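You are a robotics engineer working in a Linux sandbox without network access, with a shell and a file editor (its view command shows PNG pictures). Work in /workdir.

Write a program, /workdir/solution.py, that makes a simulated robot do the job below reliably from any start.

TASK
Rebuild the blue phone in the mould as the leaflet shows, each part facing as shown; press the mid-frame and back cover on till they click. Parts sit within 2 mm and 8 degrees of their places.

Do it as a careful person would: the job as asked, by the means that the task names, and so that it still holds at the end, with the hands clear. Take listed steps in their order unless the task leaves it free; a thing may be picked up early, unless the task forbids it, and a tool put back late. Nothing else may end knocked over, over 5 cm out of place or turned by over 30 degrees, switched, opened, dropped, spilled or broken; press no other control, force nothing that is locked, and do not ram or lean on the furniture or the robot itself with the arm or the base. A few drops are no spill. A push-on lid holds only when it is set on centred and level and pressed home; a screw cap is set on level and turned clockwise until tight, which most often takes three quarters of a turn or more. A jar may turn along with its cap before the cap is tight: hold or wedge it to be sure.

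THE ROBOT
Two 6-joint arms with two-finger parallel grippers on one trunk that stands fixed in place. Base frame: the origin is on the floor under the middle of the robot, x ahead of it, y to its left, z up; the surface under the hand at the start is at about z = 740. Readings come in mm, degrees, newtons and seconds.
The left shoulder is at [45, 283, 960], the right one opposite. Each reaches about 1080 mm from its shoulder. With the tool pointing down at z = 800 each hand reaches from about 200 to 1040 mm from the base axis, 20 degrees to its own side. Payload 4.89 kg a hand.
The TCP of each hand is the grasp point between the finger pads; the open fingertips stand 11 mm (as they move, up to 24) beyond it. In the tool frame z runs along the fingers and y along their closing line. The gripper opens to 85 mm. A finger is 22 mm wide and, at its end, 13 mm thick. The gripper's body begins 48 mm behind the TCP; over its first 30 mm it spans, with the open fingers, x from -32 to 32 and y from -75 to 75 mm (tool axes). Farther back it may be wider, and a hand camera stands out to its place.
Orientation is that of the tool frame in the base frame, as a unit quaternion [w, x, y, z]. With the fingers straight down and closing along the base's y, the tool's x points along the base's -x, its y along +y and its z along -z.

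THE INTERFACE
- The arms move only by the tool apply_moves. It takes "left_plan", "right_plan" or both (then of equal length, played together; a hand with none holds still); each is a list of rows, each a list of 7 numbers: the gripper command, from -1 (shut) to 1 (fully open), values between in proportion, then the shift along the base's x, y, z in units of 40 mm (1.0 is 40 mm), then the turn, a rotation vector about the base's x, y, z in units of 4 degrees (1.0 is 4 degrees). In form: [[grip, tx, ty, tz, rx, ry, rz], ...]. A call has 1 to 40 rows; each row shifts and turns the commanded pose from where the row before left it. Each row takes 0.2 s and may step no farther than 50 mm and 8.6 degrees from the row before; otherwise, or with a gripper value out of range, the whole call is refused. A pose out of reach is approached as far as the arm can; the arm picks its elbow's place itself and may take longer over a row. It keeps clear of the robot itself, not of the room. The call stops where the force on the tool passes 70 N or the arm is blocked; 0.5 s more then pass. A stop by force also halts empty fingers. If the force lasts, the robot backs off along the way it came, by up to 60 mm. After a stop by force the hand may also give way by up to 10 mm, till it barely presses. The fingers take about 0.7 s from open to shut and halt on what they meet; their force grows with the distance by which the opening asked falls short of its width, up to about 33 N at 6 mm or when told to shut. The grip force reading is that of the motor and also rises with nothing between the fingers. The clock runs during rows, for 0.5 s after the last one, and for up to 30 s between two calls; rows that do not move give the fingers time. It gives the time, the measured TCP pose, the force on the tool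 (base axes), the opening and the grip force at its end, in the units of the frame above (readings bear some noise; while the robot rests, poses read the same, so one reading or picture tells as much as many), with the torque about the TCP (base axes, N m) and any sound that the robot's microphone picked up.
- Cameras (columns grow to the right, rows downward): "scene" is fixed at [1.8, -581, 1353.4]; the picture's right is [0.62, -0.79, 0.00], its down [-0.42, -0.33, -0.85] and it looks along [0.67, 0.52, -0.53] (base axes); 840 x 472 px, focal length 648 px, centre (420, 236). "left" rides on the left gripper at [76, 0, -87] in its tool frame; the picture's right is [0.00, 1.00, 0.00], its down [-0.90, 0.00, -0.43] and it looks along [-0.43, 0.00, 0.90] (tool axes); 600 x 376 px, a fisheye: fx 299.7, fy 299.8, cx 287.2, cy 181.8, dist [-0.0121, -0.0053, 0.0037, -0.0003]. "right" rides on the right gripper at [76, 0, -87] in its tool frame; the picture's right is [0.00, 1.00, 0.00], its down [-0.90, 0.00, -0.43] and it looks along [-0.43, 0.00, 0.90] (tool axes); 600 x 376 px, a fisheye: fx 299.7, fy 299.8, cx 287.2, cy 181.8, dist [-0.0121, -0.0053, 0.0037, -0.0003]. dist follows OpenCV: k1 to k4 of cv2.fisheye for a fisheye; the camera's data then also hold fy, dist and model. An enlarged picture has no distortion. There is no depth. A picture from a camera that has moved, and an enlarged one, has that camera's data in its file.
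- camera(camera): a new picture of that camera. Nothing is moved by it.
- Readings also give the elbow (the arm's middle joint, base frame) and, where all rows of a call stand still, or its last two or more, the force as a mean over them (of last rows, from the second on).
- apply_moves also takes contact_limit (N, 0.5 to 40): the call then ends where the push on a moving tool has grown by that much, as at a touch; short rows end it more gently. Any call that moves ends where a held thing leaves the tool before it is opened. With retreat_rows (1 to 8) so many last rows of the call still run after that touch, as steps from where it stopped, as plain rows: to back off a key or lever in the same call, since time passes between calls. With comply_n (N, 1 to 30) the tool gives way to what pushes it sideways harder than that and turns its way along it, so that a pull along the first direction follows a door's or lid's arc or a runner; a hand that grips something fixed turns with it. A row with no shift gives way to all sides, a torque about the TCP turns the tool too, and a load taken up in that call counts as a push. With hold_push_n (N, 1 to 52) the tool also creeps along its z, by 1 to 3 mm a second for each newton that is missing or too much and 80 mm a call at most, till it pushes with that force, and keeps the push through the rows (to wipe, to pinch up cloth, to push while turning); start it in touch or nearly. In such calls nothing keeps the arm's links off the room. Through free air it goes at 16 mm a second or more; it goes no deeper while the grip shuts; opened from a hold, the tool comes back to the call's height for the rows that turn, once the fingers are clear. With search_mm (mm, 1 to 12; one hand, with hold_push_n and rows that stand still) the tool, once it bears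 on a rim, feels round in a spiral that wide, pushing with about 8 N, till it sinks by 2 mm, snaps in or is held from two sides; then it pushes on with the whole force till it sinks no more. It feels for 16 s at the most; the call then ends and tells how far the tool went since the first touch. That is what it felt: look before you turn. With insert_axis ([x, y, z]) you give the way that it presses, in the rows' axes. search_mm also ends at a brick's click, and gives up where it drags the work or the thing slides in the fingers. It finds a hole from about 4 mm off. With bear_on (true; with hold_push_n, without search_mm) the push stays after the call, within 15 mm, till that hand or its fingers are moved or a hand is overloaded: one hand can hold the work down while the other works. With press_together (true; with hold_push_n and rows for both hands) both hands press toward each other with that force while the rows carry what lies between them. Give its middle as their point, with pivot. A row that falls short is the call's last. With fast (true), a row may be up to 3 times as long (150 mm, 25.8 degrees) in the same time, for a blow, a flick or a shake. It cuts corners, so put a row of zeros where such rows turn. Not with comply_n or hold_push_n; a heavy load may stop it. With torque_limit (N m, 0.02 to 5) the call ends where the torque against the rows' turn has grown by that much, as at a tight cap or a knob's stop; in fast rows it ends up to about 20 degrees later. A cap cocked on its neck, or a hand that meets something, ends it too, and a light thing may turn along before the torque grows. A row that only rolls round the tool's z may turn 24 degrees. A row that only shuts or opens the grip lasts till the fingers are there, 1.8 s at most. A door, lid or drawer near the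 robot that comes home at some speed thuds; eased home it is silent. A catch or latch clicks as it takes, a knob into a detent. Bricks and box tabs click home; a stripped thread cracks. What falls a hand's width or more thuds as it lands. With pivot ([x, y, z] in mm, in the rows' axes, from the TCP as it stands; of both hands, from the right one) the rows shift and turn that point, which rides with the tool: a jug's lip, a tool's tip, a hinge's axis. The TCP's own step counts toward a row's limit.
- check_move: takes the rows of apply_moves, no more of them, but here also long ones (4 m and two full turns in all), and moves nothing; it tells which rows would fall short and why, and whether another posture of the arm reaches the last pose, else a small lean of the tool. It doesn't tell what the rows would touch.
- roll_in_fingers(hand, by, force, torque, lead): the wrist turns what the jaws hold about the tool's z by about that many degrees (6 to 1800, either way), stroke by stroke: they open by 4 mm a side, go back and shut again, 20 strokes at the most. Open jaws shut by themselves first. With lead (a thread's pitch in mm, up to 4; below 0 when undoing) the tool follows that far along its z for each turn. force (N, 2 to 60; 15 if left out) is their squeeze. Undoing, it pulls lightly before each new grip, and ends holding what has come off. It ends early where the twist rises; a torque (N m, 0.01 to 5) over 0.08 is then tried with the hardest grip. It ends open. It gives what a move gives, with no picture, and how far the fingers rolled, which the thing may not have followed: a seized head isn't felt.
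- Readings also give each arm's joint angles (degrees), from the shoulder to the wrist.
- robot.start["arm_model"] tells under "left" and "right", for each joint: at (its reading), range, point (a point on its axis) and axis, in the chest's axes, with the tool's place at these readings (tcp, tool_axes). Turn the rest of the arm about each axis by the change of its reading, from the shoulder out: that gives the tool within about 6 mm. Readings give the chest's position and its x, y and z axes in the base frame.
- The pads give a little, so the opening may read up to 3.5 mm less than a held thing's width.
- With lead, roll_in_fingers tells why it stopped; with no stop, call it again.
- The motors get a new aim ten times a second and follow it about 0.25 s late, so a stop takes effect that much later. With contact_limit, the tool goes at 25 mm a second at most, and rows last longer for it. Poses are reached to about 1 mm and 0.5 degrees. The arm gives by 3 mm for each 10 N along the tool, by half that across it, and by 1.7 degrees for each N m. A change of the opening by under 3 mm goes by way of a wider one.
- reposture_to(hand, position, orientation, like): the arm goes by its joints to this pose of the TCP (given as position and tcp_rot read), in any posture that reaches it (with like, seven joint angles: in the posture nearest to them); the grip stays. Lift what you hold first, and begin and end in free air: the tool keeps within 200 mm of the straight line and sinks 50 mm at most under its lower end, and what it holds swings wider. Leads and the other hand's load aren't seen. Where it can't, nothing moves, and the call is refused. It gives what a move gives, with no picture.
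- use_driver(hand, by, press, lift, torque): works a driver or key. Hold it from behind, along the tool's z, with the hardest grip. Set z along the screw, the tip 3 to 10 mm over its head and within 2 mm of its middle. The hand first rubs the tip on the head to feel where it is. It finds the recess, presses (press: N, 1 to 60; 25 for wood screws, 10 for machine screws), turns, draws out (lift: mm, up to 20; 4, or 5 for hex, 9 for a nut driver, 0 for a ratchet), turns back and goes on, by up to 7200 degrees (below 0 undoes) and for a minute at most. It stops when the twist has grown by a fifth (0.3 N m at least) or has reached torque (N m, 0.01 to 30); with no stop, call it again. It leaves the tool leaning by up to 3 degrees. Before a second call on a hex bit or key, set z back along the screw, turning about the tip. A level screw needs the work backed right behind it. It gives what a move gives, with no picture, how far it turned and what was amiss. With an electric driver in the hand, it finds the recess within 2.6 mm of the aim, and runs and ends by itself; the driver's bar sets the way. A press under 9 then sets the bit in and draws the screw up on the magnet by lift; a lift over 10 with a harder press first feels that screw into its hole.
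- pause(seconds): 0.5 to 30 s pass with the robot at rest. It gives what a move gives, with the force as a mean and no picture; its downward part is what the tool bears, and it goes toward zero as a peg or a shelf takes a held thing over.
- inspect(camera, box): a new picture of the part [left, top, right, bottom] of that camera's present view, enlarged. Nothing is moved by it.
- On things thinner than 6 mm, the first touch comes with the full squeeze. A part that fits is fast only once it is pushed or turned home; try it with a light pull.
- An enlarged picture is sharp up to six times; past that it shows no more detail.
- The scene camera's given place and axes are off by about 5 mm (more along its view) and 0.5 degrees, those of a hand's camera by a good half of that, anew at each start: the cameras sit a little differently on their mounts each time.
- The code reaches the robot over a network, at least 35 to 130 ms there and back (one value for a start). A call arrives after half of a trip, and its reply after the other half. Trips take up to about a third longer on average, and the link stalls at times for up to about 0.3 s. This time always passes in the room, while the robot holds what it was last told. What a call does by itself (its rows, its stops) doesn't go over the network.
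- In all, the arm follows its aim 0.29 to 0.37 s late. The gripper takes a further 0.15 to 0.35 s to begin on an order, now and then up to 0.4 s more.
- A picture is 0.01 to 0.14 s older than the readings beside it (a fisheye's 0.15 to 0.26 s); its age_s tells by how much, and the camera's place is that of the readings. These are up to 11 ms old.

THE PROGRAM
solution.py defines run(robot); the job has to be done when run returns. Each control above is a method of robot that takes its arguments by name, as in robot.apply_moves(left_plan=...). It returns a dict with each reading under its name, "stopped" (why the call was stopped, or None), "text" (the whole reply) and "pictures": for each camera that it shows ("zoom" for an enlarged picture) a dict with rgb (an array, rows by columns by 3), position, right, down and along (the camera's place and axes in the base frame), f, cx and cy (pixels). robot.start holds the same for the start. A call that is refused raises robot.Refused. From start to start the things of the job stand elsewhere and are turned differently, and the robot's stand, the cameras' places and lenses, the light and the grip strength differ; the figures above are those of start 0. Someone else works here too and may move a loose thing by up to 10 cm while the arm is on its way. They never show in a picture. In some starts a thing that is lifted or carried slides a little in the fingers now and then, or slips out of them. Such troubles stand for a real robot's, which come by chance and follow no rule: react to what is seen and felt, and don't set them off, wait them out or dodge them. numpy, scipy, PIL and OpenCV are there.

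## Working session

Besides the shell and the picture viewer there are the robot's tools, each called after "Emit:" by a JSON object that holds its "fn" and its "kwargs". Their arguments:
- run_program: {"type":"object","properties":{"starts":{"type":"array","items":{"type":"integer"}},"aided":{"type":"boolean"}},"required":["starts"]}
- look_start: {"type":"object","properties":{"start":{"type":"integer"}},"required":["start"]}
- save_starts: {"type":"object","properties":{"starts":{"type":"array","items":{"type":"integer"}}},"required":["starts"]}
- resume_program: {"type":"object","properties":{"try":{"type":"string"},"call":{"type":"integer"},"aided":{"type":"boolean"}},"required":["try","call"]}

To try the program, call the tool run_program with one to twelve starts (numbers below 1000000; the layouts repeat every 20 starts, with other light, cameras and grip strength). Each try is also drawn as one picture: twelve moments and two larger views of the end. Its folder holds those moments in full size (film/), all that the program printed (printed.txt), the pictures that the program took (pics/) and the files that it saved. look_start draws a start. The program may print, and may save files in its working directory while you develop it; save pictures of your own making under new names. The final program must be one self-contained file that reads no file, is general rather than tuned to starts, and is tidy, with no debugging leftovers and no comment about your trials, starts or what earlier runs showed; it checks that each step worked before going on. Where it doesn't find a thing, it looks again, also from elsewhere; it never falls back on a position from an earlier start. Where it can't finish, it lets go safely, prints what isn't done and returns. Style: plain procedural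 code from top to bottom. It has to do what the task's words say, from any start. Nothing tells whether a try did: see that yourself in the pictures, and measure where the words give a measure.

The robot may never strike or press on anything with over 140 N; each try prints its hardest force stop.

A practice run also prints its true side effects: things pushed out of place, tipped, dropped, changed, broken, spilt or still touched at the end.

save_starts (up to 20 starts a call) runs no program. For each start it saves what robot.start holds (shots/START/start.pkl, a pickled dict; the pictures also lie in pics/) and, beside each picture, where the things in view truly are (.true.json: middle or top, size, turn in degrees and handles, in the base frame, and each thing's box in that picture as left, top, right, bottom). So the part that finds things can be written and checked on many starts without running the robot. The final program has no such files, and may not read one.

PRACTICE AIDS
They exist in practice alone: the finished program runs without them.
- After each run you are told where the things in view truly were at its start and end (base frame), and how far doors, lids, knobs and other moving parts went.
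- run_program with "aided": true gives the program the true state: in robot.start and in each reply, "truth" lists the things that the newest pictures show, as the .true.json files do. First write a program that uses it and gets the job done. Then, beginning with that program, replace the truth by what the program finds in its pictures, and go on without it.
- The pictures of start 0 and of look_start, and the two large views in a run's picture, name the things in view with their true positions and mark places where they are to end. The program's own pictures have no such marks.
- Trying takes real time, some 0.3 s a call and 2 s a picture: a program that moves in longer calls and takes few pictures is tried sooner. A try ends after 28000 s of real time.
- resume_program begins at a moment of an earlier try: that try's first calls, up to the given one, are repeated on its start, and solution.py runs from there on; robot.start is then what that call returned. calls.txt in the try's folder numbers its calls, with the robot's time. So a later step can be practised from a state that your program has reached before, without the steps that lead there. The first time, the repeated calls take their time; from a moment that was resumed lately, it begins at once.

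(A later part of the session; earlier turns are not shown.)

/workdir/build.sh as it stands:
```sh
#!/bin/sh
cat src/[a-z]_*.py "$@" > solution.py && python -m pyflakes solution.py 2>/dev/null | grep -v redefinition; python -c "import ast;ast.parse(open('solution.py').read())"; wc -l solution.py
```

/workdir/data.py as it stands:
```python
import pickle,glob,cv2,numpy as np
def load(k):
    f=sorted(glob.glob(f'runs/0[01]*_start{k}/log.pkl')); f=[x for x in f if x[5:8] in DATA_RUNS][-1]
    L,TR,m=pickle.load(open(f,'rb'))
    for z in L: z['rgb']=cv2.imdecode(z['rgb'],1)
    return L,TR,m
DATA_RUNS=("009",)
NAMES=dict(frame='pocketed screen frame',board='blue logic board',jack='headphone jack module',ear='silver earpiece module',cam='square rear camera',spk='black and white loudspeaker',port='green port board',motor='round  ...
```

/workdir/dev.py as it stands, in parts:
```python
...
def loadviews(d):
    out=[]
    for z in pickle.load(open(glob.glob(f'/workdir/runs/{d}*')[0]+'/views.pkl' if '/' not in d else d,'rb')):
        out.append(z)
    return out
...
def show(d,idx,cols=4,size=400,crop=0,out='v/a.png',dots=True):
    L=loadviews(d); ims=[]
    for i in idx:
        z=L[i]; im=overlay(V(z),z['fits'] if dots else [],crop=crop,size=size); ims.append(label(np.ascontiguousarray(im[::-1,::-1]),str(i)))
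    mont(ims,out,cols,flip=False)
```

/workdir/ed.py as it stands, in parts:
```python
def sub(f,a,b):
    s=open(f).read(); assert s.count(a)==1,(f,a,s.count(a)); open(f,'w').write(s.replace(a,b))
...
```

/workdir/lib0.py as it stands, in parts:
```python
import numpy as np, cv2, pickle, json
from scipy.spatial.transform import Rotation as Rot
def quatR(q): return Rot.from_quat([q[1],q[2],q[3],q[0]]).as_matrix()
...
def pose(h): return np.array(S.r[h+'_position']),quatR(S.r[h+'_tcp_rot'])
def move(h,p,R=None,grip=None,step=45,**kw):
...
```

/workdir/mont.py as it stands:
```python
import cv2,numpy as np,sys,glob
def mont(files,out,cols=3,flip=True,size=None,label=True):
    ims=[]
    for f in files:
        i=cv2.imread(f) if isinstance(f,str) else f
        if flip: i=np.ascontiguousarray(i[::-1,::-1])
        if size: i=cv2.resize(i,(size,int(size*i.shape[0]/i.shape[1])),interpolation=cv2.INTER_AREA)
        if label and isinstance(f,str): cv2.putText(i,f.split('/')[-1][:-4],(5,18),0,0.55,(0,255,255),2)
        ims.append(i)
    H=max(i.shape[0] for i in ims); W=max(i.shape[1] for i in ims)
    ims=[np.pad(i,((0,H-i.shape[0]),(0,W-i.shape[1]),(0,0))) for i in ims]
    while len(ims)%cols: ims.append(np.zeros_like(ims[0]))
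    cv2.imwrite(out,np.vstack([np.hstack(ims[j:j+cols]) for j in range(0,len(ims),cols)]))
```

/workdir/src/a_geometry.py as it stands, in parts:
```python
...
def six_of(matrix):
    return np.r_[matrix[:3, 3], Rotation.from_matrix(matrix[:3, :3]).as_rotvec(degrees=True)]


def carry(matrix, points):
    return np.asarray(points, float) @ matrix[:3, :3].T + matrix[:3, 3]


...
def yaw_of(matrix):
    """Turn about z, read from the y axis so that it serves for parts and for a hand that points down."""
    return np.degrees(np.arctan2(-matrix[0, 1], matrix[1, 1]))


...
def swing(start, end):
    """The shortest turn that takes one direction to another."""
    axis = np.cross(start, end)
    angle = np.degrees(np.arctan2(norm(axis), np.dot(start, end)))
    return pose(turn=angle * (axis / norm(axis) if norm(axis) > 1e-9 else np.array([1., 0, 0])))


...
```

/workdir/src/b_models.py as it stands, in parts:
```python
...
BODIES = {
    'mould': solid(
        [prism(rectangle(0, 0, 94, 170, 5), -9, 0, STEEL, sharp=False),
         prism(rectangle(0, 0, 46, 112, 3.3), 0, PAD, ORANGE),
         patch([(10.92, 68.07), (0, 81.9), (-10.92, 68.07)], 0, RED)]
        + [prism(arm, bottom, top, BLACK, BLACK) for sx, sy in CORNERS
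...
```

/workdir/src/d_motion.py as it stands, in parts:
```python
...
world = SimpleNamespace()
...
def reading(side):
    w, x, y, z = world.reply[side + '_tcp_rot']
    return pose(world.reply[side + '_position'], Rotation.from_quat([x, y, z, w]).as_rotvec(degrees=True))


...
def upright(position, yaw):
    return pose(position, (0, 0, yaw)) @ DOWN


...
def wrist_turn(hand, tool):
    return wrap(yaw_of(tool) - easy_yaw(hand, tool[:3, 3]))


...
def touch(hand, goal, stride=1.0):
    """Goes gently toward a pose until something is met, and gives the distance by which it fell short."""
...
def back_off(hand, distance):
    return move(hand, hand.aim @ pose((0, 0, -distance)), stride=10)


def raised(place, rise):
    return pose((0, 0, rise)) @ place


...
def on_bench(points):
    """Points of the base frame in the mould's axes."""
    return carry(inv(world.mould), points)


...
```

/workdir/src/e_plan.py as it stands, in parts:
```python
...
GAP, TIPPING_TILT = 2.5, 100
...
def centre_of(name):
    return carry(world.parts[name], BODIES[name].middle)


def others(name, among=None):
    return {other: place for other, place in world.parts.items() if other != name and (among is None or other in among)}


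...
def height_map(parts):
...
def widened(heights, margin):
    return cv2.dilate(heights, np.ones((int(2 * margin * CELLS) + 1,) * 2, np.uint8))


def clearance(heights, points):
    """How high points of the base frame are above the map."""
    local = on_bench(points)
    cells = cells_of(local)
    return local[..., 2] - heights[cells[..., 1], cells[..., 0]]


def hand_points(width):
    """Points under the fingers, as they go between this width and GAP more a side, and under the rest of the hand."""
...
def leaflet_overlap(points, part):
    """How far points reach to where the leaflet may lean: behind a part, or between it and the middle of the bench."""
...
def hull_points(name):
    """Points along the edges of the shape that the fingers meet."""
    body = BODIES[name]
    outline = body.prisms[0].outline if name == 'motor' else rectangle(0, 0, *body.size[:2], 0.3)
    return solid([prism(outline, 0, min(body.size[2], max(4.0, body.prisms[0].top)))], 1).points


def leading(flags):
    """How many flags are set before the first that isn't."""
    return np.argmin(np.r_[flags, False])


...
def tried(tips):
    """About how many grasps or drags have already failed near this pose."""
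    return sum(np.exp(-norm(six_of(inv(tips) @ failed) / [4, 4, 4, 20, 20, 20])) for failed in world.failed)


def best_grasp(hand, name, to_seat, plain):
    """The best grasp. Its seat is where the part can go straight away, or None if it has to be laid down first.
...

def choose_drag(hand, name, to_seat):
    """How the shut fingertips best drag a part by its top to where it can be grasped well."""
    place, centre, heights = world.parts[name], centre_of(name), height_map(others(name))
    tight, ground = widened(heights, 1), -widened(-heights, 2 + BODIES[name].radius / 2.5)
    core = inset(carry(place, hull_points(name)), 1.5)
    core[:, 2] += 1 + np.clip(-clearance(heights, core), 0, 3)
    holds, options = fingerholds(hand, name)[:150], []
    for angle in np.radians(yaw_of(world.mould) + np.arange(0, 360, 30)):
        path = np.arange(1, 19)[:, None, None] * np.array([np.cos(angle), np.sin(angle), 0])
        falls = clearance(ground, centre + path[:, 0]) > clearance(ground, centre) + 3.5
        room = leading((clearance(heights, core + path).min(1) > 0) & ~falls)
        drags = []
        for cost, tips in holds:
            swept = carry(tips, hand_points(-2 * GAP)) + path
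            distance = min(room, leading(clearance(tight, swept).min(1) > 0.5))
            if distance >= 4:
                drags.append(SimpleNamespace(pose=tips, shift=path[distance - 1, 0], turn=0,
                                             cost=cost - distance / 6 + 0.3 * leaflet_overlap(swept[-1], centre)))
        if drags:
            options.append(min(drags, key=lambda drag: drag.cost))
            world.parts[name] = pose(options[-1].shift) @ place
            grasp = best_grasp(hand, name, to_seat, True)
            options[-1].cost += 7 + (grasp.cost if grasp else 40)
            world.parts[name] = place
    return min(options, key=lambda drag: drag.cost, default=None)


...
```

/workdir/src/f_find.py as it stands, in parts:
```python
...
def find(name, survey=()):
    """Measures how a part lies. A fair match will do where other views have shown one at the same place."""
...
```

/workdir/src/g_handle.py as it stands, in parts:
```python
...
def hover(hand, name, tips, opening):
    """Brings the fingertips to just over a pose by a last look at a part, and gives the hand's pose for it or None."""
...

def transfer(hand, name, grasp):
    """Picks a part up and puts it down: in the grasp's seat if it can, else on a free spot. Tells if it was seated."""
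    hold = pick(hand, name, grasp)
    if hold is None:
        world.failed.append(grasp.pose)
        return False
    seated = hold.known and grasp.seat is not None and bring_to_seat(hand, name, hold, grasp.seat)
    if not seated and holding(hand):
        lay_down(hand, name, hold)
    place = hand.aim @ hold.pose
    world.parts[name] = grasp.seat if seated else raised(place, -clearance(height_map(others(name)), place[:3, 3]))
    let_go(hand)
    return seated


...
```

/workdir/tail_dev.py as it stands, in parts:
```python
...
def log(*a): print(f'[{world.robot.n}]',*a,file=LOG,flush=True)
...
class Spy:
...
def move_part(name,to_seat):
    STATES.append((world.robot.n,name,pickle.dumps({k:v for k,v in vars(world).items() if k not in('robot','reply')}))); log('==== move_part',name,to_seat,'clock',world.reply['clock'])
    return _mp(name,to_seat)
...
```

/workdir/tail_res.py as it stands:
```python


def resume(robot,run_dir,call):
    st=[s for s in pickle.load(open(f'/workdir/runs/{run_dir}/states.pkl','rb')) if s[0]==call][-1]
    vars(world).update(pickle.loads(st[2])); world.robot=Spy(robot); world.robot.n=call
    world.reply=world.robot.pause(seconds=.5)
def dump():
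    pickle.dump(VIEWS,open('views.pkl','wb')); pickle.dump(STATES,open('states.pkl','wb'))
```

View /workdir/v/a.png

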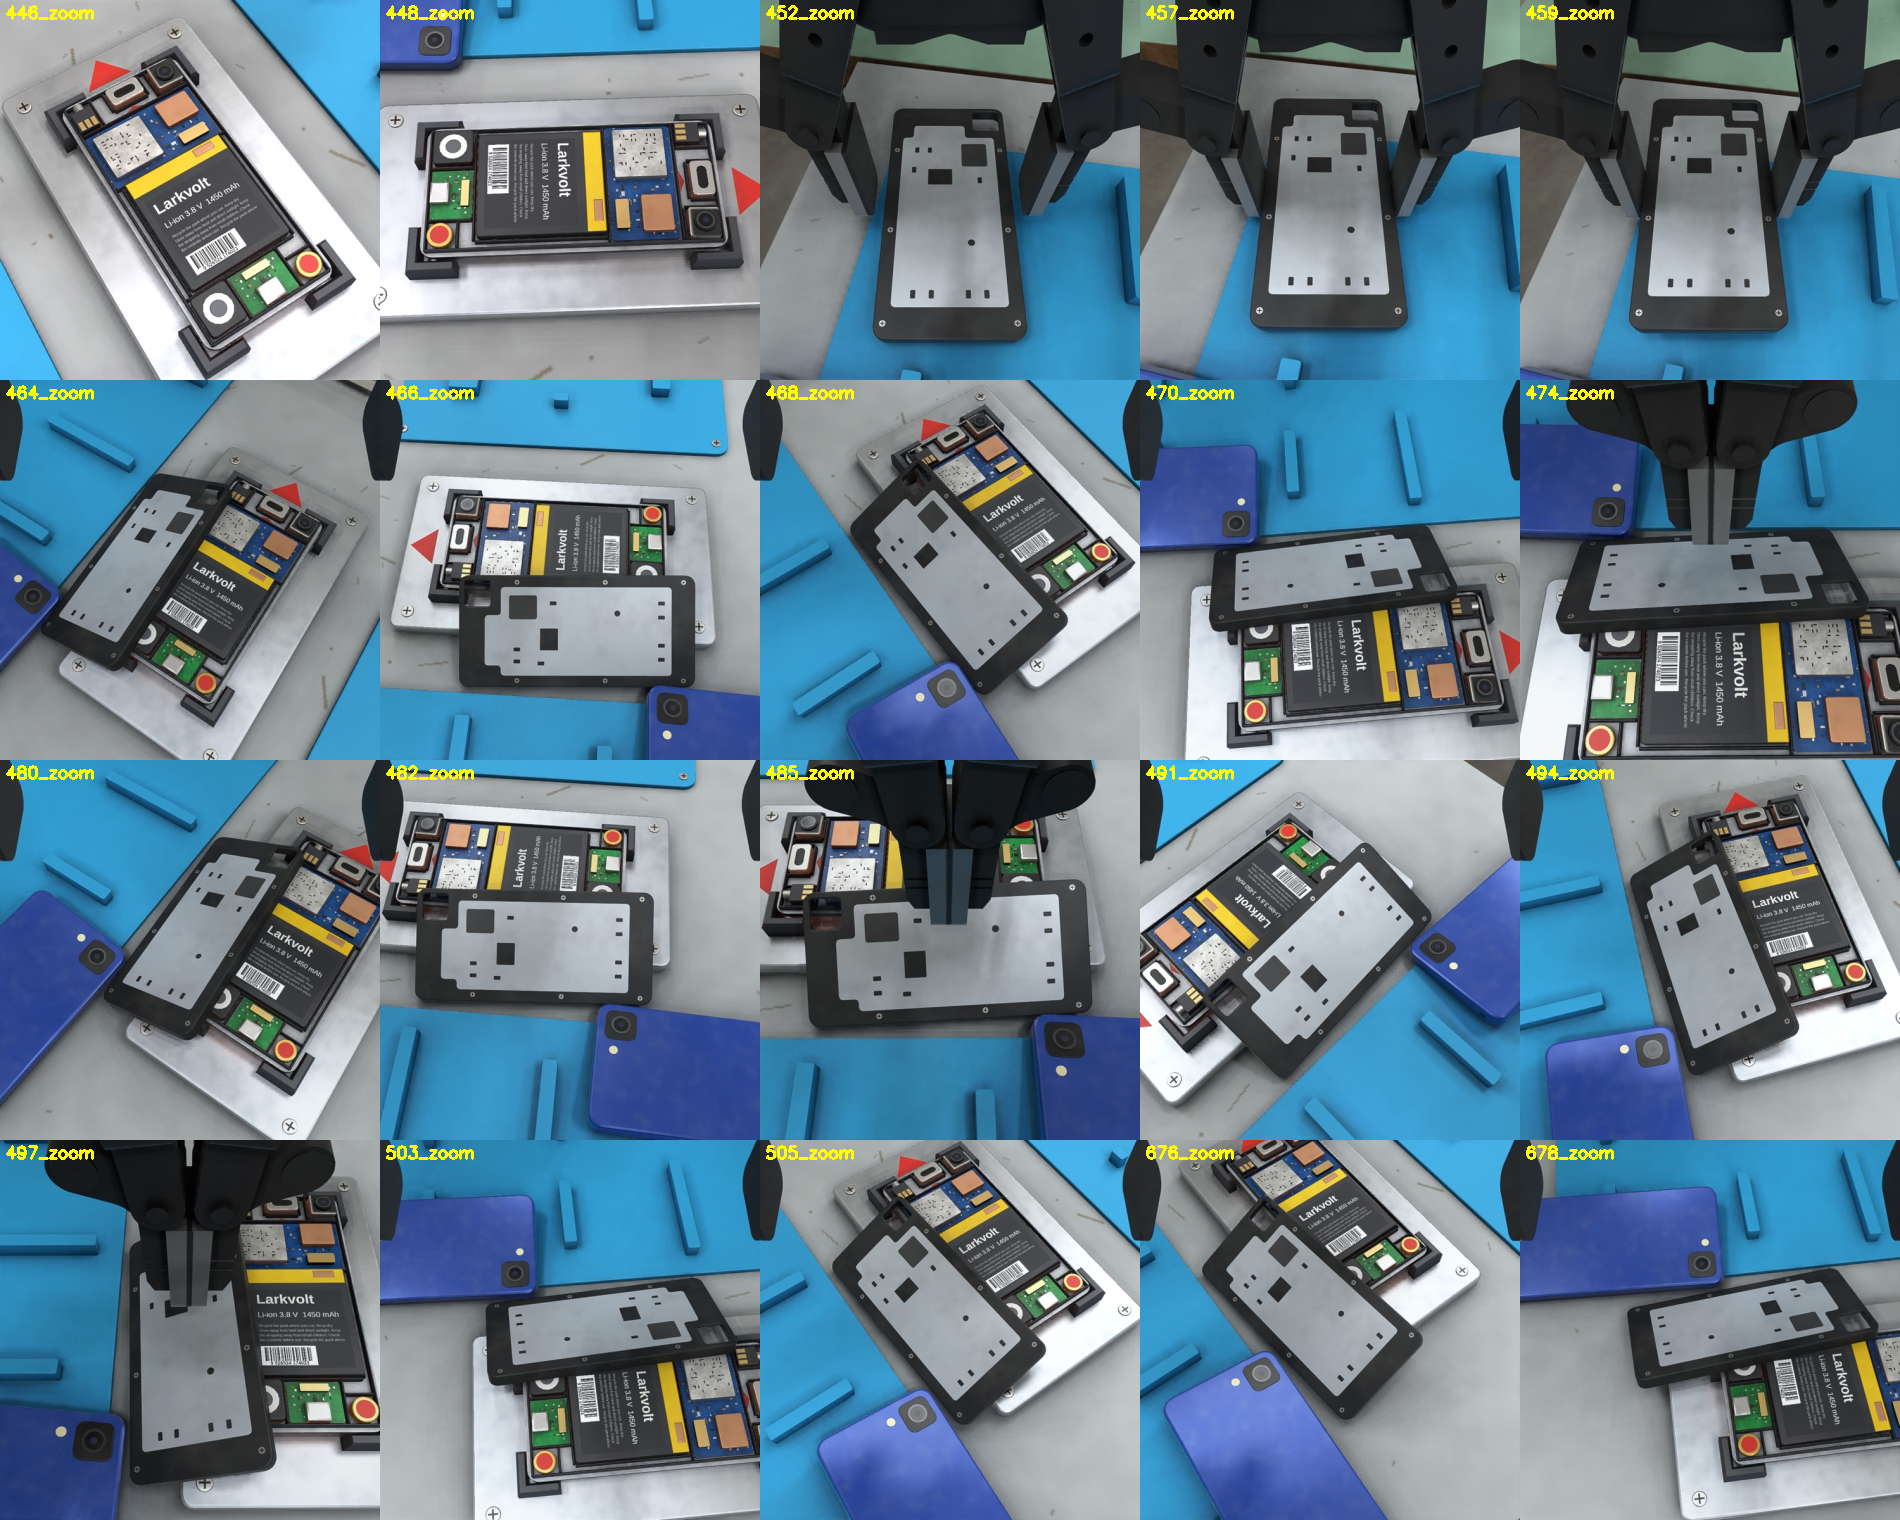

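```bash
cd /workdir && cp solution.py good_037.py && cp -r src src_037 && ./build.sh tail_dev.py
```

```text
1555 solution.py
```

Emit:
{"fn": "run_program", "kwargs": {"starts": [66], "aided": true}}

```text
start 66: the program ran to its end; ended at 1097 s after 429 calls; force stops 0; side effects: none; picture: runs/038_start66/film.png
truly, at the start (base frame, mm): pocketed screen frame middle [698.0, -17.0, 748.0], turned -177.0 degrees; blue logic board middle [580.0, -76.0, 744.0], turned -24.0 degrees; headphone jack module middle [463.0, -293.0, 742.0], turned 47.0 degrees; silver earpiece module middle [591.0, -196.0, 745.0], turned 81.0 degrees; square rear camera middle [678.0, -214.0, 746.0], turned -116.0 degrees; black and white loudspeaker middle [458.0, -57.0, 742.0], turned 5.0 degrees; green port board middle [690.0, -309.0, 742.0], turned -29.0 degrees; round vibration motor middle [592.0, -141.0, 745.0], turned 52.0 degrees; yellow-banded battery middle [712.0, 86.0, 752.0], turned 74.0 degrees; small mid-frame middle [482.0, 214.0, 749.0], turned 10.0 degrees; blue back cover middle [481.0, 102.0, 750.0], turned -93.0 degrees; label middle [471.0, -440.0, 815.0], turned -90.0 degrees; label feeder middle [511.0, -440.0, 777.0], turned -90.0 degrees; mailer left inner wall middle [445.0, -568.0, 741.0], turned to 0.0 degrees (shut 90.0, open 0.0); mailer left wall top middle [445.0, -600.0, 741.0], turned to 0.0 degrees (shut 90.0, open 0.0); mailer left back ear middle [529.0, -640.0, 741.0], turned to 0.0 degrees (shut 90.0, open 0.0)
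truly, at the end (base frame, mm): pocketed screen frame middle [590.0, 0.0, 759.0], turned -90.0 degrees; blue logic board middle [617.0, 1.0, 761.0], turned -90.0 degrees; headphone jack module middle [639.0, 21.0, 761.0], turned -90.0 degrees; silver earpiece module middle [641.0, 0.0, 761.0], turned 90.0 degrees; square rear camera middle [640.0, -19.0, 762.0], turned -90.0 degrees; black and white loudspeaker middle [542.0, 18.0, 761.0], turned 90.0 degrees; green port board middle [542.0, -2.0, 761.0], turned -90.0 degrees; yellow-banded battery middle [577.0, 0.0, 761.0], turned -90.0 degrees; small mid-frame middle [590.0, 0.0, 762.0], turned -90.0 degrees; blue back cover middle [590.0, 0.0, 763.0], turned -90.0 degrees; label middle [471.0, -440.0, 815.0], turned -90.0 degrees; mailer left wall top middle [445.0, -600.0, 741.0], turned to 0.0 degrees (shut 90.0, open 0.0); mailer left inner wall middle [445.0, -568.0, 741.0], turned to 0.0 degrees (shut 90.0, open 0.0); mailer left outer wall middle [445.0, -632.0, 741.0], turned to -0.0 degrees (shut 90.0, open 0.0); mailer left back ear middle [529.0, -640.0, 741.0], turned to 0.0 degrees (shut 90.0, open 0.0); label feeder middle [511.0, -440.0, 777.0], turned -90.0 degrees
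truly, parts that move: mailer left inner wall turns from 90 (shut) to 0 (open) degrees: 0 at the start, 0 to 0 on the way, 0 at the end; mailer left wall top turns from 90 (shut) to 0 (open) degrees: 0 at the start, 0 to 0 on the way, 0 at the end; mailer left back ear turns from 90 (shut) to 0 (open) degrees: 0 at the start, 0 to 0 on the way, 0 at the end; mailer left outer wall turns from 90 (shut) to 0 (open) degrees: -0 at the start, -0 to -0 on the way, -0 at the end
The phone is rebuilt.
calls 429 views 165 cpu 429 MB 279
```

```bash
cd /workdir && python summ.py 038; grep -n "==== move_part" runs/038_start66/log.txt | tail -4; cat > x6.py <<'EOF'


def run(robot):
    st=[s for s in pickle.load(open('/workdir/runs/038_start66/states.pkl','rb')) if s[1]=='mid-frame'][0]
    vars(world).update(pickle.loads(st[2])); world.robot=Spy(robot); world.robot.n=426
    world.reply=world.robot.pause(seconds=.5)
    for h in (world.hand,world.idle):
        h.aim=reading(h.side); h.opening=h.asked=min(85,world.reply[h.side+'_opening'])
    log(world.hand.side, world.hand.aim[:3,3], world.idle.aim[:3,3])
    if world.hand.side!='left': world.hand,world.idle=world.idle,world.hand
    world.parts['mid-frame']=world.mould@pose((-42,-33,3))
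    try:
        find('mid-frame')
        for i in range(2): move_part('mid-frame',True)
    finally: dump()
EOF
./build.sh tail_dev.py tail_res.py x6.py
```

```text
038_start66 | scree(aside) | scree DRAG@125 | scree DRAG@136 | scree 6 | logic 4 | camer 2 | earpi 6 | jack 3 | motor c c 8 | port 2 | speak c 3 | batte SLIP@338 BRING0@338 ~bat ~bat | batte 3 | mid-f 4 snap | back 5 snap => The phone is rebuilt. calls 429 views 165 cpu 429 MB 279

385:[328] ==== move_part battery True clock 857.3
406:[350] ==== move_part battery True clock 941.7
446:[371] ==== move_part mid-frame True clock 980.5
476:[399] ==== move_part back cover True clock 1042.5
1578 solution.py
```

Emit:
{"fn": "resume_program", "kwargs": {"try": "037_start66", "call": 426, "aided": true}}

```text
start 66: the program ran to its end; ended at 1178 s after 27 calls; force stops 0; side effects: none; picture: runs/039_start66/film.png
truly, at the start (base frame, mm): pocketed screen frame middle [698.0, -17.0, 748.0], turned -177.0 degrees; blue logic board middle [580.0, -76.0, 744.0], turned -24.0 degrees; headphone jack module middle [463.0, -293.0, 742.0], turned 47.0 degrees; silver earpiece module middle [591.0, -196.0, 745.0], turned 81.0 degrees; square rear camera middle [678.0, -214.0, 746.0], turned -116.0 degrees; black and white loudspeaker middle [458.0, -57.0, 742.0], turned 5.0 degrees; green port board middle [690.0, -309.0, 742.0], turned -29.0 degrees; round vibration motor middle [592.0, -141.0, 745.0], turned 52.0 degrees; yellow-banded battery middle [712.0, 86.0, 752.0], turned 74.0 degrees; small mid-frame middle [482.0, 214.0, 749.0], turned 10.0 degrees; blue back cover middle [481.0, 102.0, 750.0], turned -93.0 degrees; label middle [471.0, -440.0, 815.0], turned -90.0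 degrees; label feeder middle [511.0, -440.0, 777.0], turned -90.0 degrees; mailer left inner wall middle [445.0, -568.0, 741.0], turned to 0.0 degrees (shut 90.0, open 0.0); mailer left wall top middle [445.0, -600.0, 741.0], turned to 0.0 degrees (shut 90.0, open 0.0); mailer left back ear middle [529.0, -640.0, 741.0], turned to 0.0 degrees (shut 90.0, open 0.0)
truly, at the end (base frame, mm): pocketed screen frame middle [590.0, 0.0, 759.0], turned -90.0 degrees; blue logic board middle [618.0, -1.0, 761.0], turned -90.0 degrees; headphone jack module middle [640.0, 38.0, 751.0], turned 97.0 degrees; silver earpiece module middle [642.0, -1.0, 761.0], turned 91.0 degrees; square rear camera middle [658.0, -109.0, 749.0], turned -111.0 degrees; black and white loudspeaker middle [454.0, -21.0, 742.0], turned -23.0 degrees; green port board middle [541.0, -3.0, 762.0], turned -90.0 degrees; round vibration motor middle [538.0, -21.0, 762.0], turned 17.0 degrees; yellow-banded battery middle [578.0, 4.0, 762.0], turned -93.0 degrees; small mid-frame middle [574.0, 43.0, 756.0], turned -90.0 degrees; blue back cover middle [481.0, 102.0, 750.0], turned -92.0 degrees; label middle [471.0, -440.0, 815.0], turned -90.0 degrees; mailer left wall top middle [445.0, -600.0, 741.0], turned to 0.0 degrees (shut 90.0, open 0.0); mailer left inner wall middle [445.0, -568.0, 741.0], turned to 0.0 degrees (shut 90.0, open 0.0); mailer left outer wall middle [445.0, -632.0, 741.0], turned to -0.0 degrees (shut 90.0, open 0.0); label feeder middle [511.0, -440.0, 777.0], turned -90.0 degrees
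truly, parts that move: mailer left inner wall turns from 90 (shut) to 0 (open) degrees: 0 at the start, 0 to 0 on the way, 0 at the end; mailer left wall top turns from 90 (shut) to 0 (open) degrees: 0 at the start, 0 to 0 on the way, 0 at the end; mailer left back ear turns from 90 (shut) to 0 (open) degrees: 0 at the start, 0 to 0 on the way, 0 at the end; mailer left outer wall turns from 90 (shut) to 0 (open) degrees: -0 at the start, -0 to -0 on the way, -0 at the end
```

```bash
cd /workdir && cat runs/039_start66/log.txt | cut -c1-220; python -c "
from dev import *
L=loadviews('039_start66'); print(len(L)); show('039_start66',range(len(L)),4,400,dots=False)"
```

```text
[427] right [ 448.  -594.  1049.8] [578.6  47.4 908. ]
[431]   recognise v 0 mid-frame s0.79 c0.94 [565.02  47.87 755.9 ] yaw -81.7 tilt 26.3 ([564.0, 48.0, 757.0], -83.0, 26)
[431] find mid-frame [564.79  47.76 756.82] yaw -81.7 tilt 26.3 ([564.0, 48.0, 757.0], -83.0, 26) cpu 6
[431] ==== move_part mid-frame True clock 1092.3
[431] choose_grasp left mid-frame None
[431] choose_drag left mid-frame ('cost 45.0', array([16.,  0.,  0.]), array([0.  , 0.  , 8.86]))
[433] touch short 0.0
[434]     hover v 2 mid-frame s0.84 c0.91 [-0.83 -0.37 -0.19  0.02  0.22 -0.  ] ([564.0, 48.0, 757.0], -83.0, 26)
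[435] touch short 0.0
[436]    stop touch g stopped in row 11 (left hand): the force on the tool changed by as much as was asked; the commanded pose now l [0.3, -0.4, 1.2]
[436] touch short 6.5
[438] drag_part
[442]   recognise v 3 mid-frame s0.82 c0.93 [568.95  45.62 757.1 ] yaw -85.0 tilt 27.5 ([569.0, 45.0, 756.0], -85.0, 27)
[442] find mid-frame [569.14  45.49 755.91] yaw -85.0 tilt 27.5 ([569.0, 45.0, 756.0], -85.0, 27) cpu 23
[442] ==== move_part mid-frame True clock 1129.1
[442] choose_grasp left mid-frame None
[442] choose_drag left mid-frame ('cost 44.8', array([18.,  0.,  0.]), array([0.  , 0.  , 9.16]))
[444] touch short 0.0
[445]     hover v 5 mid-frame s0.80 c0.91 [ 0.56  0.05 -0.03 -0.29  0.1   0.23] ([569.0, 45.0, 756.0], -85.0, 27)
[446] touch short 0.0
[447]    stop touch g stopped in row 9 (left hand): the force on the tool changed by as much as was asked; the commanded pose now li [-1.4, 0.4, 0.8]
[447] touch short 6.3
[449] drag_part
[453]   recognise v 6 mid-frame s0.77 c0.93 [574.35  44.02 757.26] yaw -90.0 tilt 27.5 ([574.0, 43.0, 756.0], -90.0, 27)
[453] find mid-frame [574.37  43.67 755.75] yaw -90.0 tilt 27.5 ([574.0, 43.0, 756.0], -90.0, 27) cpu 53
8
```

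View /workdir/v/a.png

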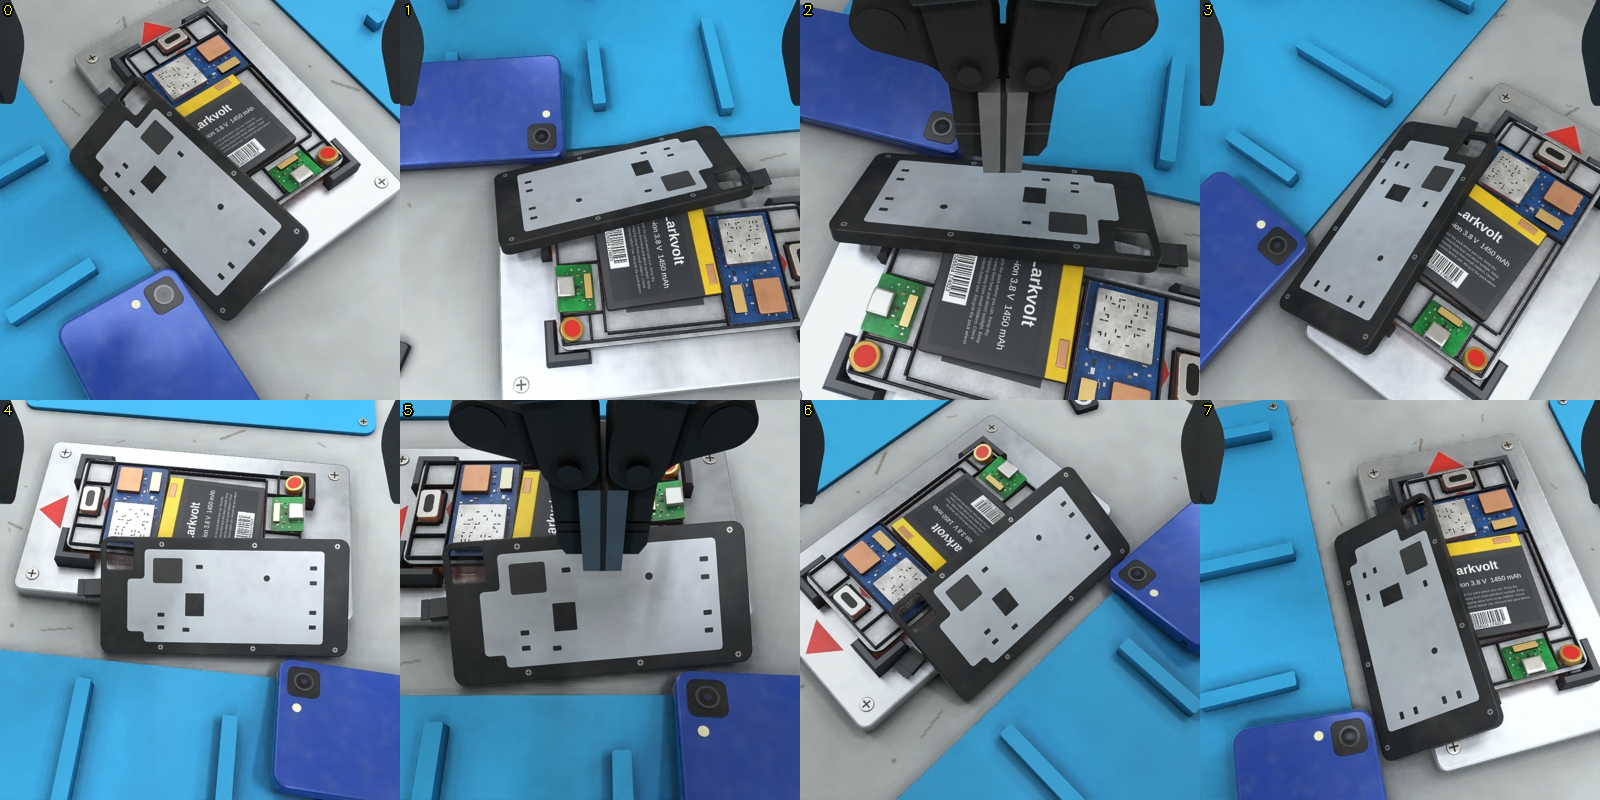

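```bash
cd /workdir && python - <<'EOF'
import glob,re,collections
C=collections.Counter(); n=0; D=collections.Counter(); W=collections.Counter()
for d in sorted(glob.glob('runs/0[23][0-9]_*')):
    try: L=open(d+'/log.txt').read().split('\n')
    except: continue
    if not any('END' in l for l in L[-3:]): continue
    n+=1; cur=None
    for l in L:
        if '==== move_part' in l: cur=' '.join(l.split()[3:-3])
        if 'left the tool' in l: C[cur]+=1; W[' '.join(l.split()[2:4])]+=1
        if 'choose_grasp' in l and l.endswith('None'): D[cur]+=1
print(n,C,W,D,sep='\n')
EOF
grep -h "left the tool" runs/035*/log.txt | head -3; grep -A22 "==== move_part screen frame True" runs/038_start66/log.txt | cut -c1-200 | head -40
```

```text
65
Counter({'motor': 12, 'screen frame': 10, 'battery': 9, 'back cover': 6, 'logic board': 5, 'speaker': 5, 'mid-frame': 2, 'earpiece': 1, 'jack': 1, 'port board': 1, 'camera': 1})
Counter({'pick g': 20, 'take_to bring_to_seat': 19, 'take_to lay_down': 7, 'travel take_to': 5, 'touch g': 1, 'bring_to_seat g': 1})
Counter({'screen frame': 9, 'camera': 5, 'back cover': 3, 'jack': 2, 'motor': 2, 'earpiece': 1})
[93]    stop take_to lay_down stopped in row 12 (left hand): the held thing left the tool; the commanded pose is now the measured one [-0.2, 0.9, -1.0]
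[425]    stop take_to bring_to_seat stopped in row 13 (left hand): the held thing left the tool; the commanded pose is now the measured one [0.2, 1.2, 0.4]
[447]    stop pick g stopped in row 3 (left hand): the held thing left the tool; the commanded pose is now the measured one [0.1, 0.8, -0.6]
[120] ==== move_part screen frame True clock 435.2
[121]       dev off_seat screen frame side 288.47 h -15.90..-15.90 [ 149.23 -134.37  -15.9    -0.     -0.    -90.31]
[121] choose_grasp right screen frame ('width 56.0 pitch 0.0 slide 0.0 rise 3.0 bite 1.0 length 18.9 grounded 1.0 cramp 0.0 leaflet 0.0 flush 0.0 cost 9.4', 'direct', 'wrist -109 lean 0')
[121] choose_drag right screen frame ('cost 6.3', array([-15.59,  -9.  ,   0.  ]), array([0.  , 0.  , 0.81]))
[123] touch short 0.0
[124]     hover v 50 screen frame s0.11 c-0.03 [-0.45 -1.24  0.51  0.43  0.35  0.06] ([451.0, -180.0, 743.0], 180.0, 0)
[125] drag_part
[129]   recognise v 51 screen frame s0.96 c0.90 [ 449.65 -180.04  742.34] yaw 179.6 tilt 0.0 ([451.0, -180.0, 743.0], 180.0, 0)
[129] find screen frame [ 449.66 -180.04  742.31] yaw 179.6 tilt 0.0 ([451.0, -180.0, 743.0], 180.0, 0) cpu 257
[129] ==== move_part screen frame True clock 466.1
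[129]       dev off_seat screen frame side 317.19 h -15.90..-15.90 [ 179.68 -140.36  -15.9    -0.     -0.    -90.45]
[129] choose_grasp right screen frame ('width 56.0 pitch 0.0 slide 0.0 rise 3.0 bite 1.0 length 18.9 grounded 1.0 cramp 0.0 leaflet 0.0 flush 0.0 cost 9.4', 'direct', 'wrist -106 lean 0')
[129] choose_drag right screen frame ('cost 6.2', array([ -9.  , -15.59,   0.  ]), array([0.  , 0.  , 0.81]))
[131] touch short 0.0
[132]     hover v 53 screen frame s0.95 c0.90 [-1.18 -1.48 -1.07 -0.42  0.15  0.03] ([451.0, -180.0, 743.0], 180.0, 0)
[133] touch short 0.0
[134]    stop touch g stopped in row 11 (right hand): the force on the tool changed by as much as was asked; the commanded pose now  [1.0, -0.2, 1.5]
[134] touch short 6.4
[136] drag_part
[140]   recognise v 54 screen frame s0.94 c0.89 [ 443.59 -192.06  742.82] yaw 179.5 tilt 0.1 ([445.0, -193.0, 743.0], 180.0, 0)
[140] find screen frame [ 443.54 -192.05  742.31] yaw 179.4 tilt 0.0 ([445.0, -193.0, 743.0], 180.0, 0) cpu 284
[140] ==== move_part screen frame True clock 515.9
[140]       dev off_seat screen frame side 330.70 h -15.90..-15.90 [ 191.69 -146.48  -15.9    -0.     -0.    -90.57]
[140] choose_grasp right screen frame ('width 56.0 pitch 0.0 slide 0.0 rise 1.5 bite 2.5 length 18.9 grounded 1.0 cramp 0.1 leaflet 0.0 flush 0.0 cost 5.0', 'direct', 'wrist -105 lean 0')
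[142] touch short 0.0
[143]     hover v 56 screen frame s0.94 c0.87 [-0.59  0.41  0.11  0.05 -0.08  0.25] ([445.0, -193.0, 743.0], 180.0, 0)
[144] touch short 0.0
[145] touch short 0.0
[145] approach True
[147]     watch v 57 screen frame s0.94 c0.87 [ 0.28  0.63 -1.19  0.01 -0.09  0.13] 
[149]     watch v 58 screen frame s0.92 c0.86 [-0.02 -0.01  0.01 -0.03 -0.01  0.  ] 
[149] pick screen frame (True, array([  0.4 ,  -0.2 ,  -0.12,  -0.09,  -0.04, -89.85])) 53.000000000000114 55.7 13.7
[151]     watch v 59 screen frame s0.91 c0.83 [-0.    0.04 -0.06  0.08  0.06  0.03] 
[151]     bring_to_seat v 59 mould s0.81 c0.79 [-0.27 -1.53 -0.01 -0.28 -0.06 -0.27] 
[151]       dev bring_to_seat screen frame side 1.92 h 10.14..11.12 [ 0.24  1.69 10.63  0.41  0.15  0.3 ]
[153]     watch v 60 screen frame s0.90 c0.82 [-0.01 -0.    0.   -0.02 -0.03 -0.01] 
[153]     bring_to_seat v 60 mould s0.82 c0.77 [-0.73 -1.17  0.03 -0.03 -0.07 -0.33] 
[153]       dev bring_to_seat screen frame side 0.75 h -0.46..0.10 [ 0.64 -0.02 -0.18 -0.25 -0.05  0.11]
[155]     watch v 61 screen frame s0.92 c0.80 [ 0.01  0.01  0.    0.04 -0.02 -0.01] 
[155]     bring_to_seat v 61 mould s0.86 c0.78 [ 0.01 -0.33  0.16  0.08 -0.11 -0.35] 
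```

```bash
cd /workdir && cat ed.py && python - <<'EOF'
from ed import *
sub(A,"from scipy.spatial.transform import Rotation","from scipy.spatial import ConvexHull\nfrom scipy.spatial.transform import Rotation")
sub(P,'''            world.parts[name] = pose(options[-1].shift) @ place
            grasp = best_grasp(hand, name, to_seat, True)
            options[-1].cost += 7 + (grasp.cost if grasp else 40)
            world.parts[name] = place
    return min(options, key=lambda drag: drag.cost, default=None)
''','''            options[-1].cost += cost_from(hand, name, pose(options[-1].shift) @ place, to_seat)
    return min(options, key=lambda drag: drag.cost, default=None)


def underside(name, place):
    x, y, _ = BODIES[name].size / 2 - 2
    return carry(place, np.mgrid[-x:x:30j, -y:y:60j, 0:1].reshape(3, -1).T)


def resting(name, place, heights):
    """The pose in which a flat part comes to rest on the map, near a given one."""
    ground = underside(name, place)
    ground[:, 2] -= clearance(heights, ground)
    planes = ConvexHull(np.r_[ground, [place[:3, 3] - (0, 0, 200)]]).equations
    planes = planes[planes[:, 2] > 0.1]
    falls = planes @ place[:, 3] / planes[:, 2]
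    rest = swing(place[:3, 2], planes[falls.argmax(), :3]) @ place
    rest[:3, 3] = place[:3, 3] - (0, 0, falls.max())
    return rest


def sliding(name, step, heights, climb):
    """The poses of a flat part that slides until it meets a rise higher than climb, the bench's edge or the leaflet."""
    places = [resting(name, world.parts[name], heights)]
    for _ in range(40):
        points = underside(name, places[-1]) + step
        gaps = clearance(heights, points)
        if gaps.min() < -climb or gaps.max() > 60 or leaflet_overlap(points + 3 * step, centre_of(name)):
            break
        places.append(resting(name, resting(name, pose(step) @ places[-1], heights), heights))
    return places


def choose_push(hand, name, to_seat):
    """How the shut fingertips best push a flat part by its side to where it can be grasped well."""
    place, centre, heights = world.parts[name], centre_of(name), height_map(others(name))
    tight, hull, options = widened(heights, 1), hull_points(name), []
    for yaw in yaw_of(place) + np.arange(0, 360, 90):
        axes = upright(centre, yaw)
        local, step = carry(inv(axes) @ place, hull), 3 * axes[:3, 0]
        places, pushes = sliding(name, step, heights, 1 + tried(pose(centre)) / 2), {}
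        for aside in (12, -12, 6, -6, 0):
            tips = axes @ pose((local[:, 0].min() - 15, aside, 0), (0, 0, 180 * (abs(wrist_turn(hand, axes)) > 150)))
            face = hull[(local[:, 0] < local[:, 0].min() + 4) & (abs(local[:, 1] - aside) < 6)]
            swept = carry(tips, hand_points(-2 * GAP)) + np.arange(len(places) + 1)[:, None, None] * step
            rises = 0.7 - np.minimum.accumulate(clearance(tight, swept).min(1))[1:]
            tops = [carry(later, face)[:, 2].max(initial=0) for later in places]
            reach = leading(np.minimum.accumulate(tops) - (centre[2] + rises) > 2) - 1
            for k in range(reach, 3, -1):
                pushes[-(-k // 5)] = max(pushes.get(-(-k // 5), (0,))[:1], (0,))
    return None
''')
EOF
cp src_037/e_plan.py src/e_plan.py; grep -n "def choose_drag" -A26 src/e_plan.py | tail -12
```

```text
def sub(f,a,b):
    s=open(f).read(); assert s.count(a)==1,(f,a,s.count(a)); open(f,'w').write(s.replace(a,b))
def cut(f,a,z,b):
    s=open(f).read(); assert s.count(a)==1,(f,a,s.count(a)); i=s.index(a); j=s.index(z,i+1) if z else len(s); open(f,'w').write(s[:i]+b+s[j:])
A,B,C,D,P,F,G,H=['/workdir/src/'+n+'.py' for n in 'a_geometry b_models c_vision d_motion e_plan f_find g_handle h_job'.split()]
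261-            if distance >= 4:
262-                drags.append(SimpleNamespace(pose=tips, shift=path[distance - 1, 0], turn=0,
263-                                             cost=cost - distance / 6 + 0.3 * leaflet_overlap(swept[-1], centre)))
264-        if drags:
265-            options.append(min(drags, key=lambda drag: drag.cost))
266-            world.parts[name] = pose(options[-1].shift) @ place
267-            grasp = best_grasp(hand, name, to_seat, True)
268-            options[-1].cost += 7 + (grasp.cost if grasp else 40)
269-            world.parts[name] = place
270-    return min(options, key=lambda drag: drag.cost, default=None)
271-
272-
```

```bash
cd /workdir && python - <<'EOF'
from ed import *
sub(P,'''def choose_drag(hand, name, to_seat):''','''def cost_from(hand, name, later, to_seat):
    """What it would cost to shift a part to a later pose and to grasp it there."""
    place, world.parts[name] = world.parts[name], later
    grasp = best_grasp(hand, name, to_seat, True)
    world.parts[name] = place
    return 7 + (grasp.cost if grasp else 40)


def choose_drag(hand, name, to_seat):''')
sub(P,'''            world.parts[name] = pose(options[-1].shift) @ place
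            grasp = best_grasp(hand, name, to_seat, True)
            options[-1].cost += 7 + (grasp.cost if grasp else 40)
            world.parts[name] = place
    return min(options, key=lambda drag: drag.cost, default=None)
''','''            options[-1].cost += cost_from(hand, name, pose(options[-1].shift) @ place, to_seat)
    return min(options, key=lambda drag: drag.cost, default=None)


def underside(name, place):
    x, y, _ = BODIES[name].size / 2 - 2
    return carry(place, np.mgrid[-x:x:30j, -y:y:60j, 0:1].reshape(3, -1).T)


def resting(name, place, heights):
    """The pose in which a flat part comes to rest on the map, near a given one."""
    ground = underside(name, place)
    ground[:, 2] -= clearance(heights, ground)
    planes = ConvexHull(np.r_[ground, [place[:3, 3] - (0, 0, 200)]]).equations
    planes = planes[planes[:, 2] > 0.1]
    falls = planes @ place[:, 3] / planes[:, 2]
    rest = swing(place[:3, 2], planes[falls.argmax(), :3]) @ place
    rest[:3, 3] = place[:3, 3] - (0, 0, falls.max())
    return rest


def sliding(name, step, heights, climb):
    """The poses of a flat part that slides until it meets a rise higher than climb, the bench's edge or the leaflet."""
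    places = [world.parts[name]]
    for _ in range(40):
        rest = resting(name, resting(name, places[-1], heights), heights)
        points = underside(name, rest) + step
        gaps = clearance(heights, points)
        if gaps.min() < -climb or gaps.max() > 60 or leaflet_overlap(points + 3 * step, centre_of(name)):
            break
        places.append(pose(step) @ rest)
    return places


def choose_push(hand, name, to_seat):
    """How the shut fingertips best push a flat part by its side to where it can be grasped well."""
    place, centre, heights = world.parts[name], centre_of(name), height_map(others(name))
    tight, hull, options = widened(heights, 1), hull_points(name), []
    for yaw in yaw_of(place) + np.arange(0, 360, 90):
        axes = upright(centre, yaw)
        (along, across, _), step = carry(inv(axes) @ place, hull).T, 3 * axes[:3, 0]
        places, strokes = sliding(name, step, heights, 1 + tried(pose(centre)) / 2), []
        for aside in (0, -6, 6, -12, 12):
            tips = axes @ pose((along.min() - 14, aside, 0), (0, 0, 180 * (abs(wrist_turn(hand, axes)) > 150)))
            swept = carry(tips, hand_points(-2 * GAP)) + np.arange(len(places) + 1)[:, None, None] * step
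            rises = 0.7 - np.minimum.accumulate(clearance(tight, swept).min(1))[1:]
            face = hull[(along < along.min() + 5) & (abs(across - aside) < 6)]
            tops = np.minimum.accumulate([carry(later, face)[:, 2].max(initial=0) for later in places])
            strokes.append((leading(tops > centre[2] + rises + 2) - 1, tips, rises))
        reach, tips, rises = max(strokes, key=lambda stroke: stroke[0])
        for count in range(reach, 2, -5):
            start = raised(tips, rises[count])
            hand_over = leaflet_overlap(carry(start, hand_points(-2 * GAP)) + count * step, centre)
            cost = cost_from(hand, name, places[count], to_seat) + count / 10 + 6 * tried(start) + 0.3 * hand_over
            options.append(SimpleNamespace(pose=start, shift=(count + 1) * step, cost=cost))
    return min(options, key=lambda push: push.cost, default=None)
''')
sub(G,'''def transfer(hand, name, grasp):''','''def push_part(hand, name, push):
    world.failed += [push.pose, pose(centre_of(name))]
    tool = hover(hand, name, push.pose, 0)
    if tool is not None and not touch(hand, tool):
        move(hand, pose(push.shift) @ tool, stride=4, contact_limit=6)
        world.parts[name] = pose(hand.aim[:3, 3] - tool[:3, 3]) @ world.parts[name]
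    back_off(hand, 30)


def transfer(hand, name, grasp):''')
EOF
cat > t37.py <<'EOF'
from dev import *
st=[s for s in pickle.load(open('/workdir/runs/038_start66/states.pkl','rb')) if s[1]=='mid-frame'][0]
vars(world).update(pickle.loads(st[2]))
hand=world.hand if world.hand.side=='left' else world.idle
L=loadviews('039_start66')
_c=cost_from
def cost_from(h,n,later,t):
    r=_c(h,n,later,t); print('   ',six_of(inv(world.mould)@later),round(r,1)); return r
for i in (0,3,6):
  for dy in (0,-17):
    P=[p for n,p in L[i]['fits'] if n=='mid-frame'][-1]; P=pose((dy,0,0))@P
    world.parts['mid-frame']=P; print(six_of(inv(world.mould)@P), 'rest',six_of(inv(world.mould)@resting('mid-frame',P,height_map(others('mid-frame')))))
    t=time.time(); r=choose_push(hand,'mid-frame',True); print(r and (on_bench(r.pose[:3,3]),r.shift,r.cost),time.time()-t)
EOF
python t37.py
```

```text
[-46.93 -24.68   4.25   3.8  -26.02   7.69] rest [-46.93 -24.68   4.26   1.17 -27.41   7.02]
(array([-58.79,  47.74,   8.4 ]), array([-83.12, -12.12,  -0.  ]), np.float64(14.047957046403301)) 3.94679594039917
[-46.93 -41.68   4.25   3.8  -26.02   7.69] rest [-46.93 -41.68   3.65   1.96 -27.82   7.19]
(array([-58.79,  30.74,   8.4 ]), array([-83.12, -12.12,  -0.  ]), np.float64(13.891348769155961)) 3.43790340423584
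[-44.6  -20.93   5.48   0.82 -27.5    4.97] rest [-44.6  -20.93   4.59   0.84 -29.64   4.94]
(array([-52.3 ,  51.8 ,   9.37]), array([-104.6 ,   -9.12,   -0.  ]), np.float64(14.56604944446524)) 5.835500955581665
[-44.6  -37.93   5.48   0.82 -27.5    4.97] rest [-44.6  -37.93   4.03   1.21 -29.41   5.04]
(array([-52.3 ,  34.8 ,   8.88]), array([-86.67,  -7.56,  -0.  ]), np.float64(14.174210838731245)) 5.54078483581543
[-42.99 -15.61   5.64   0.22 -27.47  -0.09] rest [-42.99 -15.61   4.02   0.02 -29.44  -0.14]
(array([-44.31,  57.44,   8.88]), array([-96.  ,   0.04,  -0.  ]), np.float64(14.428774114273146)) 8.465248823165894
[-42.99 -32.61   5.64   0.22 -27.47  -0.09] rest [-42.99 -32.61   4.02   0.02 -29.44  -0.14]
(array([-44.31,  40.44,   8.88]), array([-78.  ,   0.03,  -0.  ]), np.float64(13.84469316062713)) 7.6370978355407715
```

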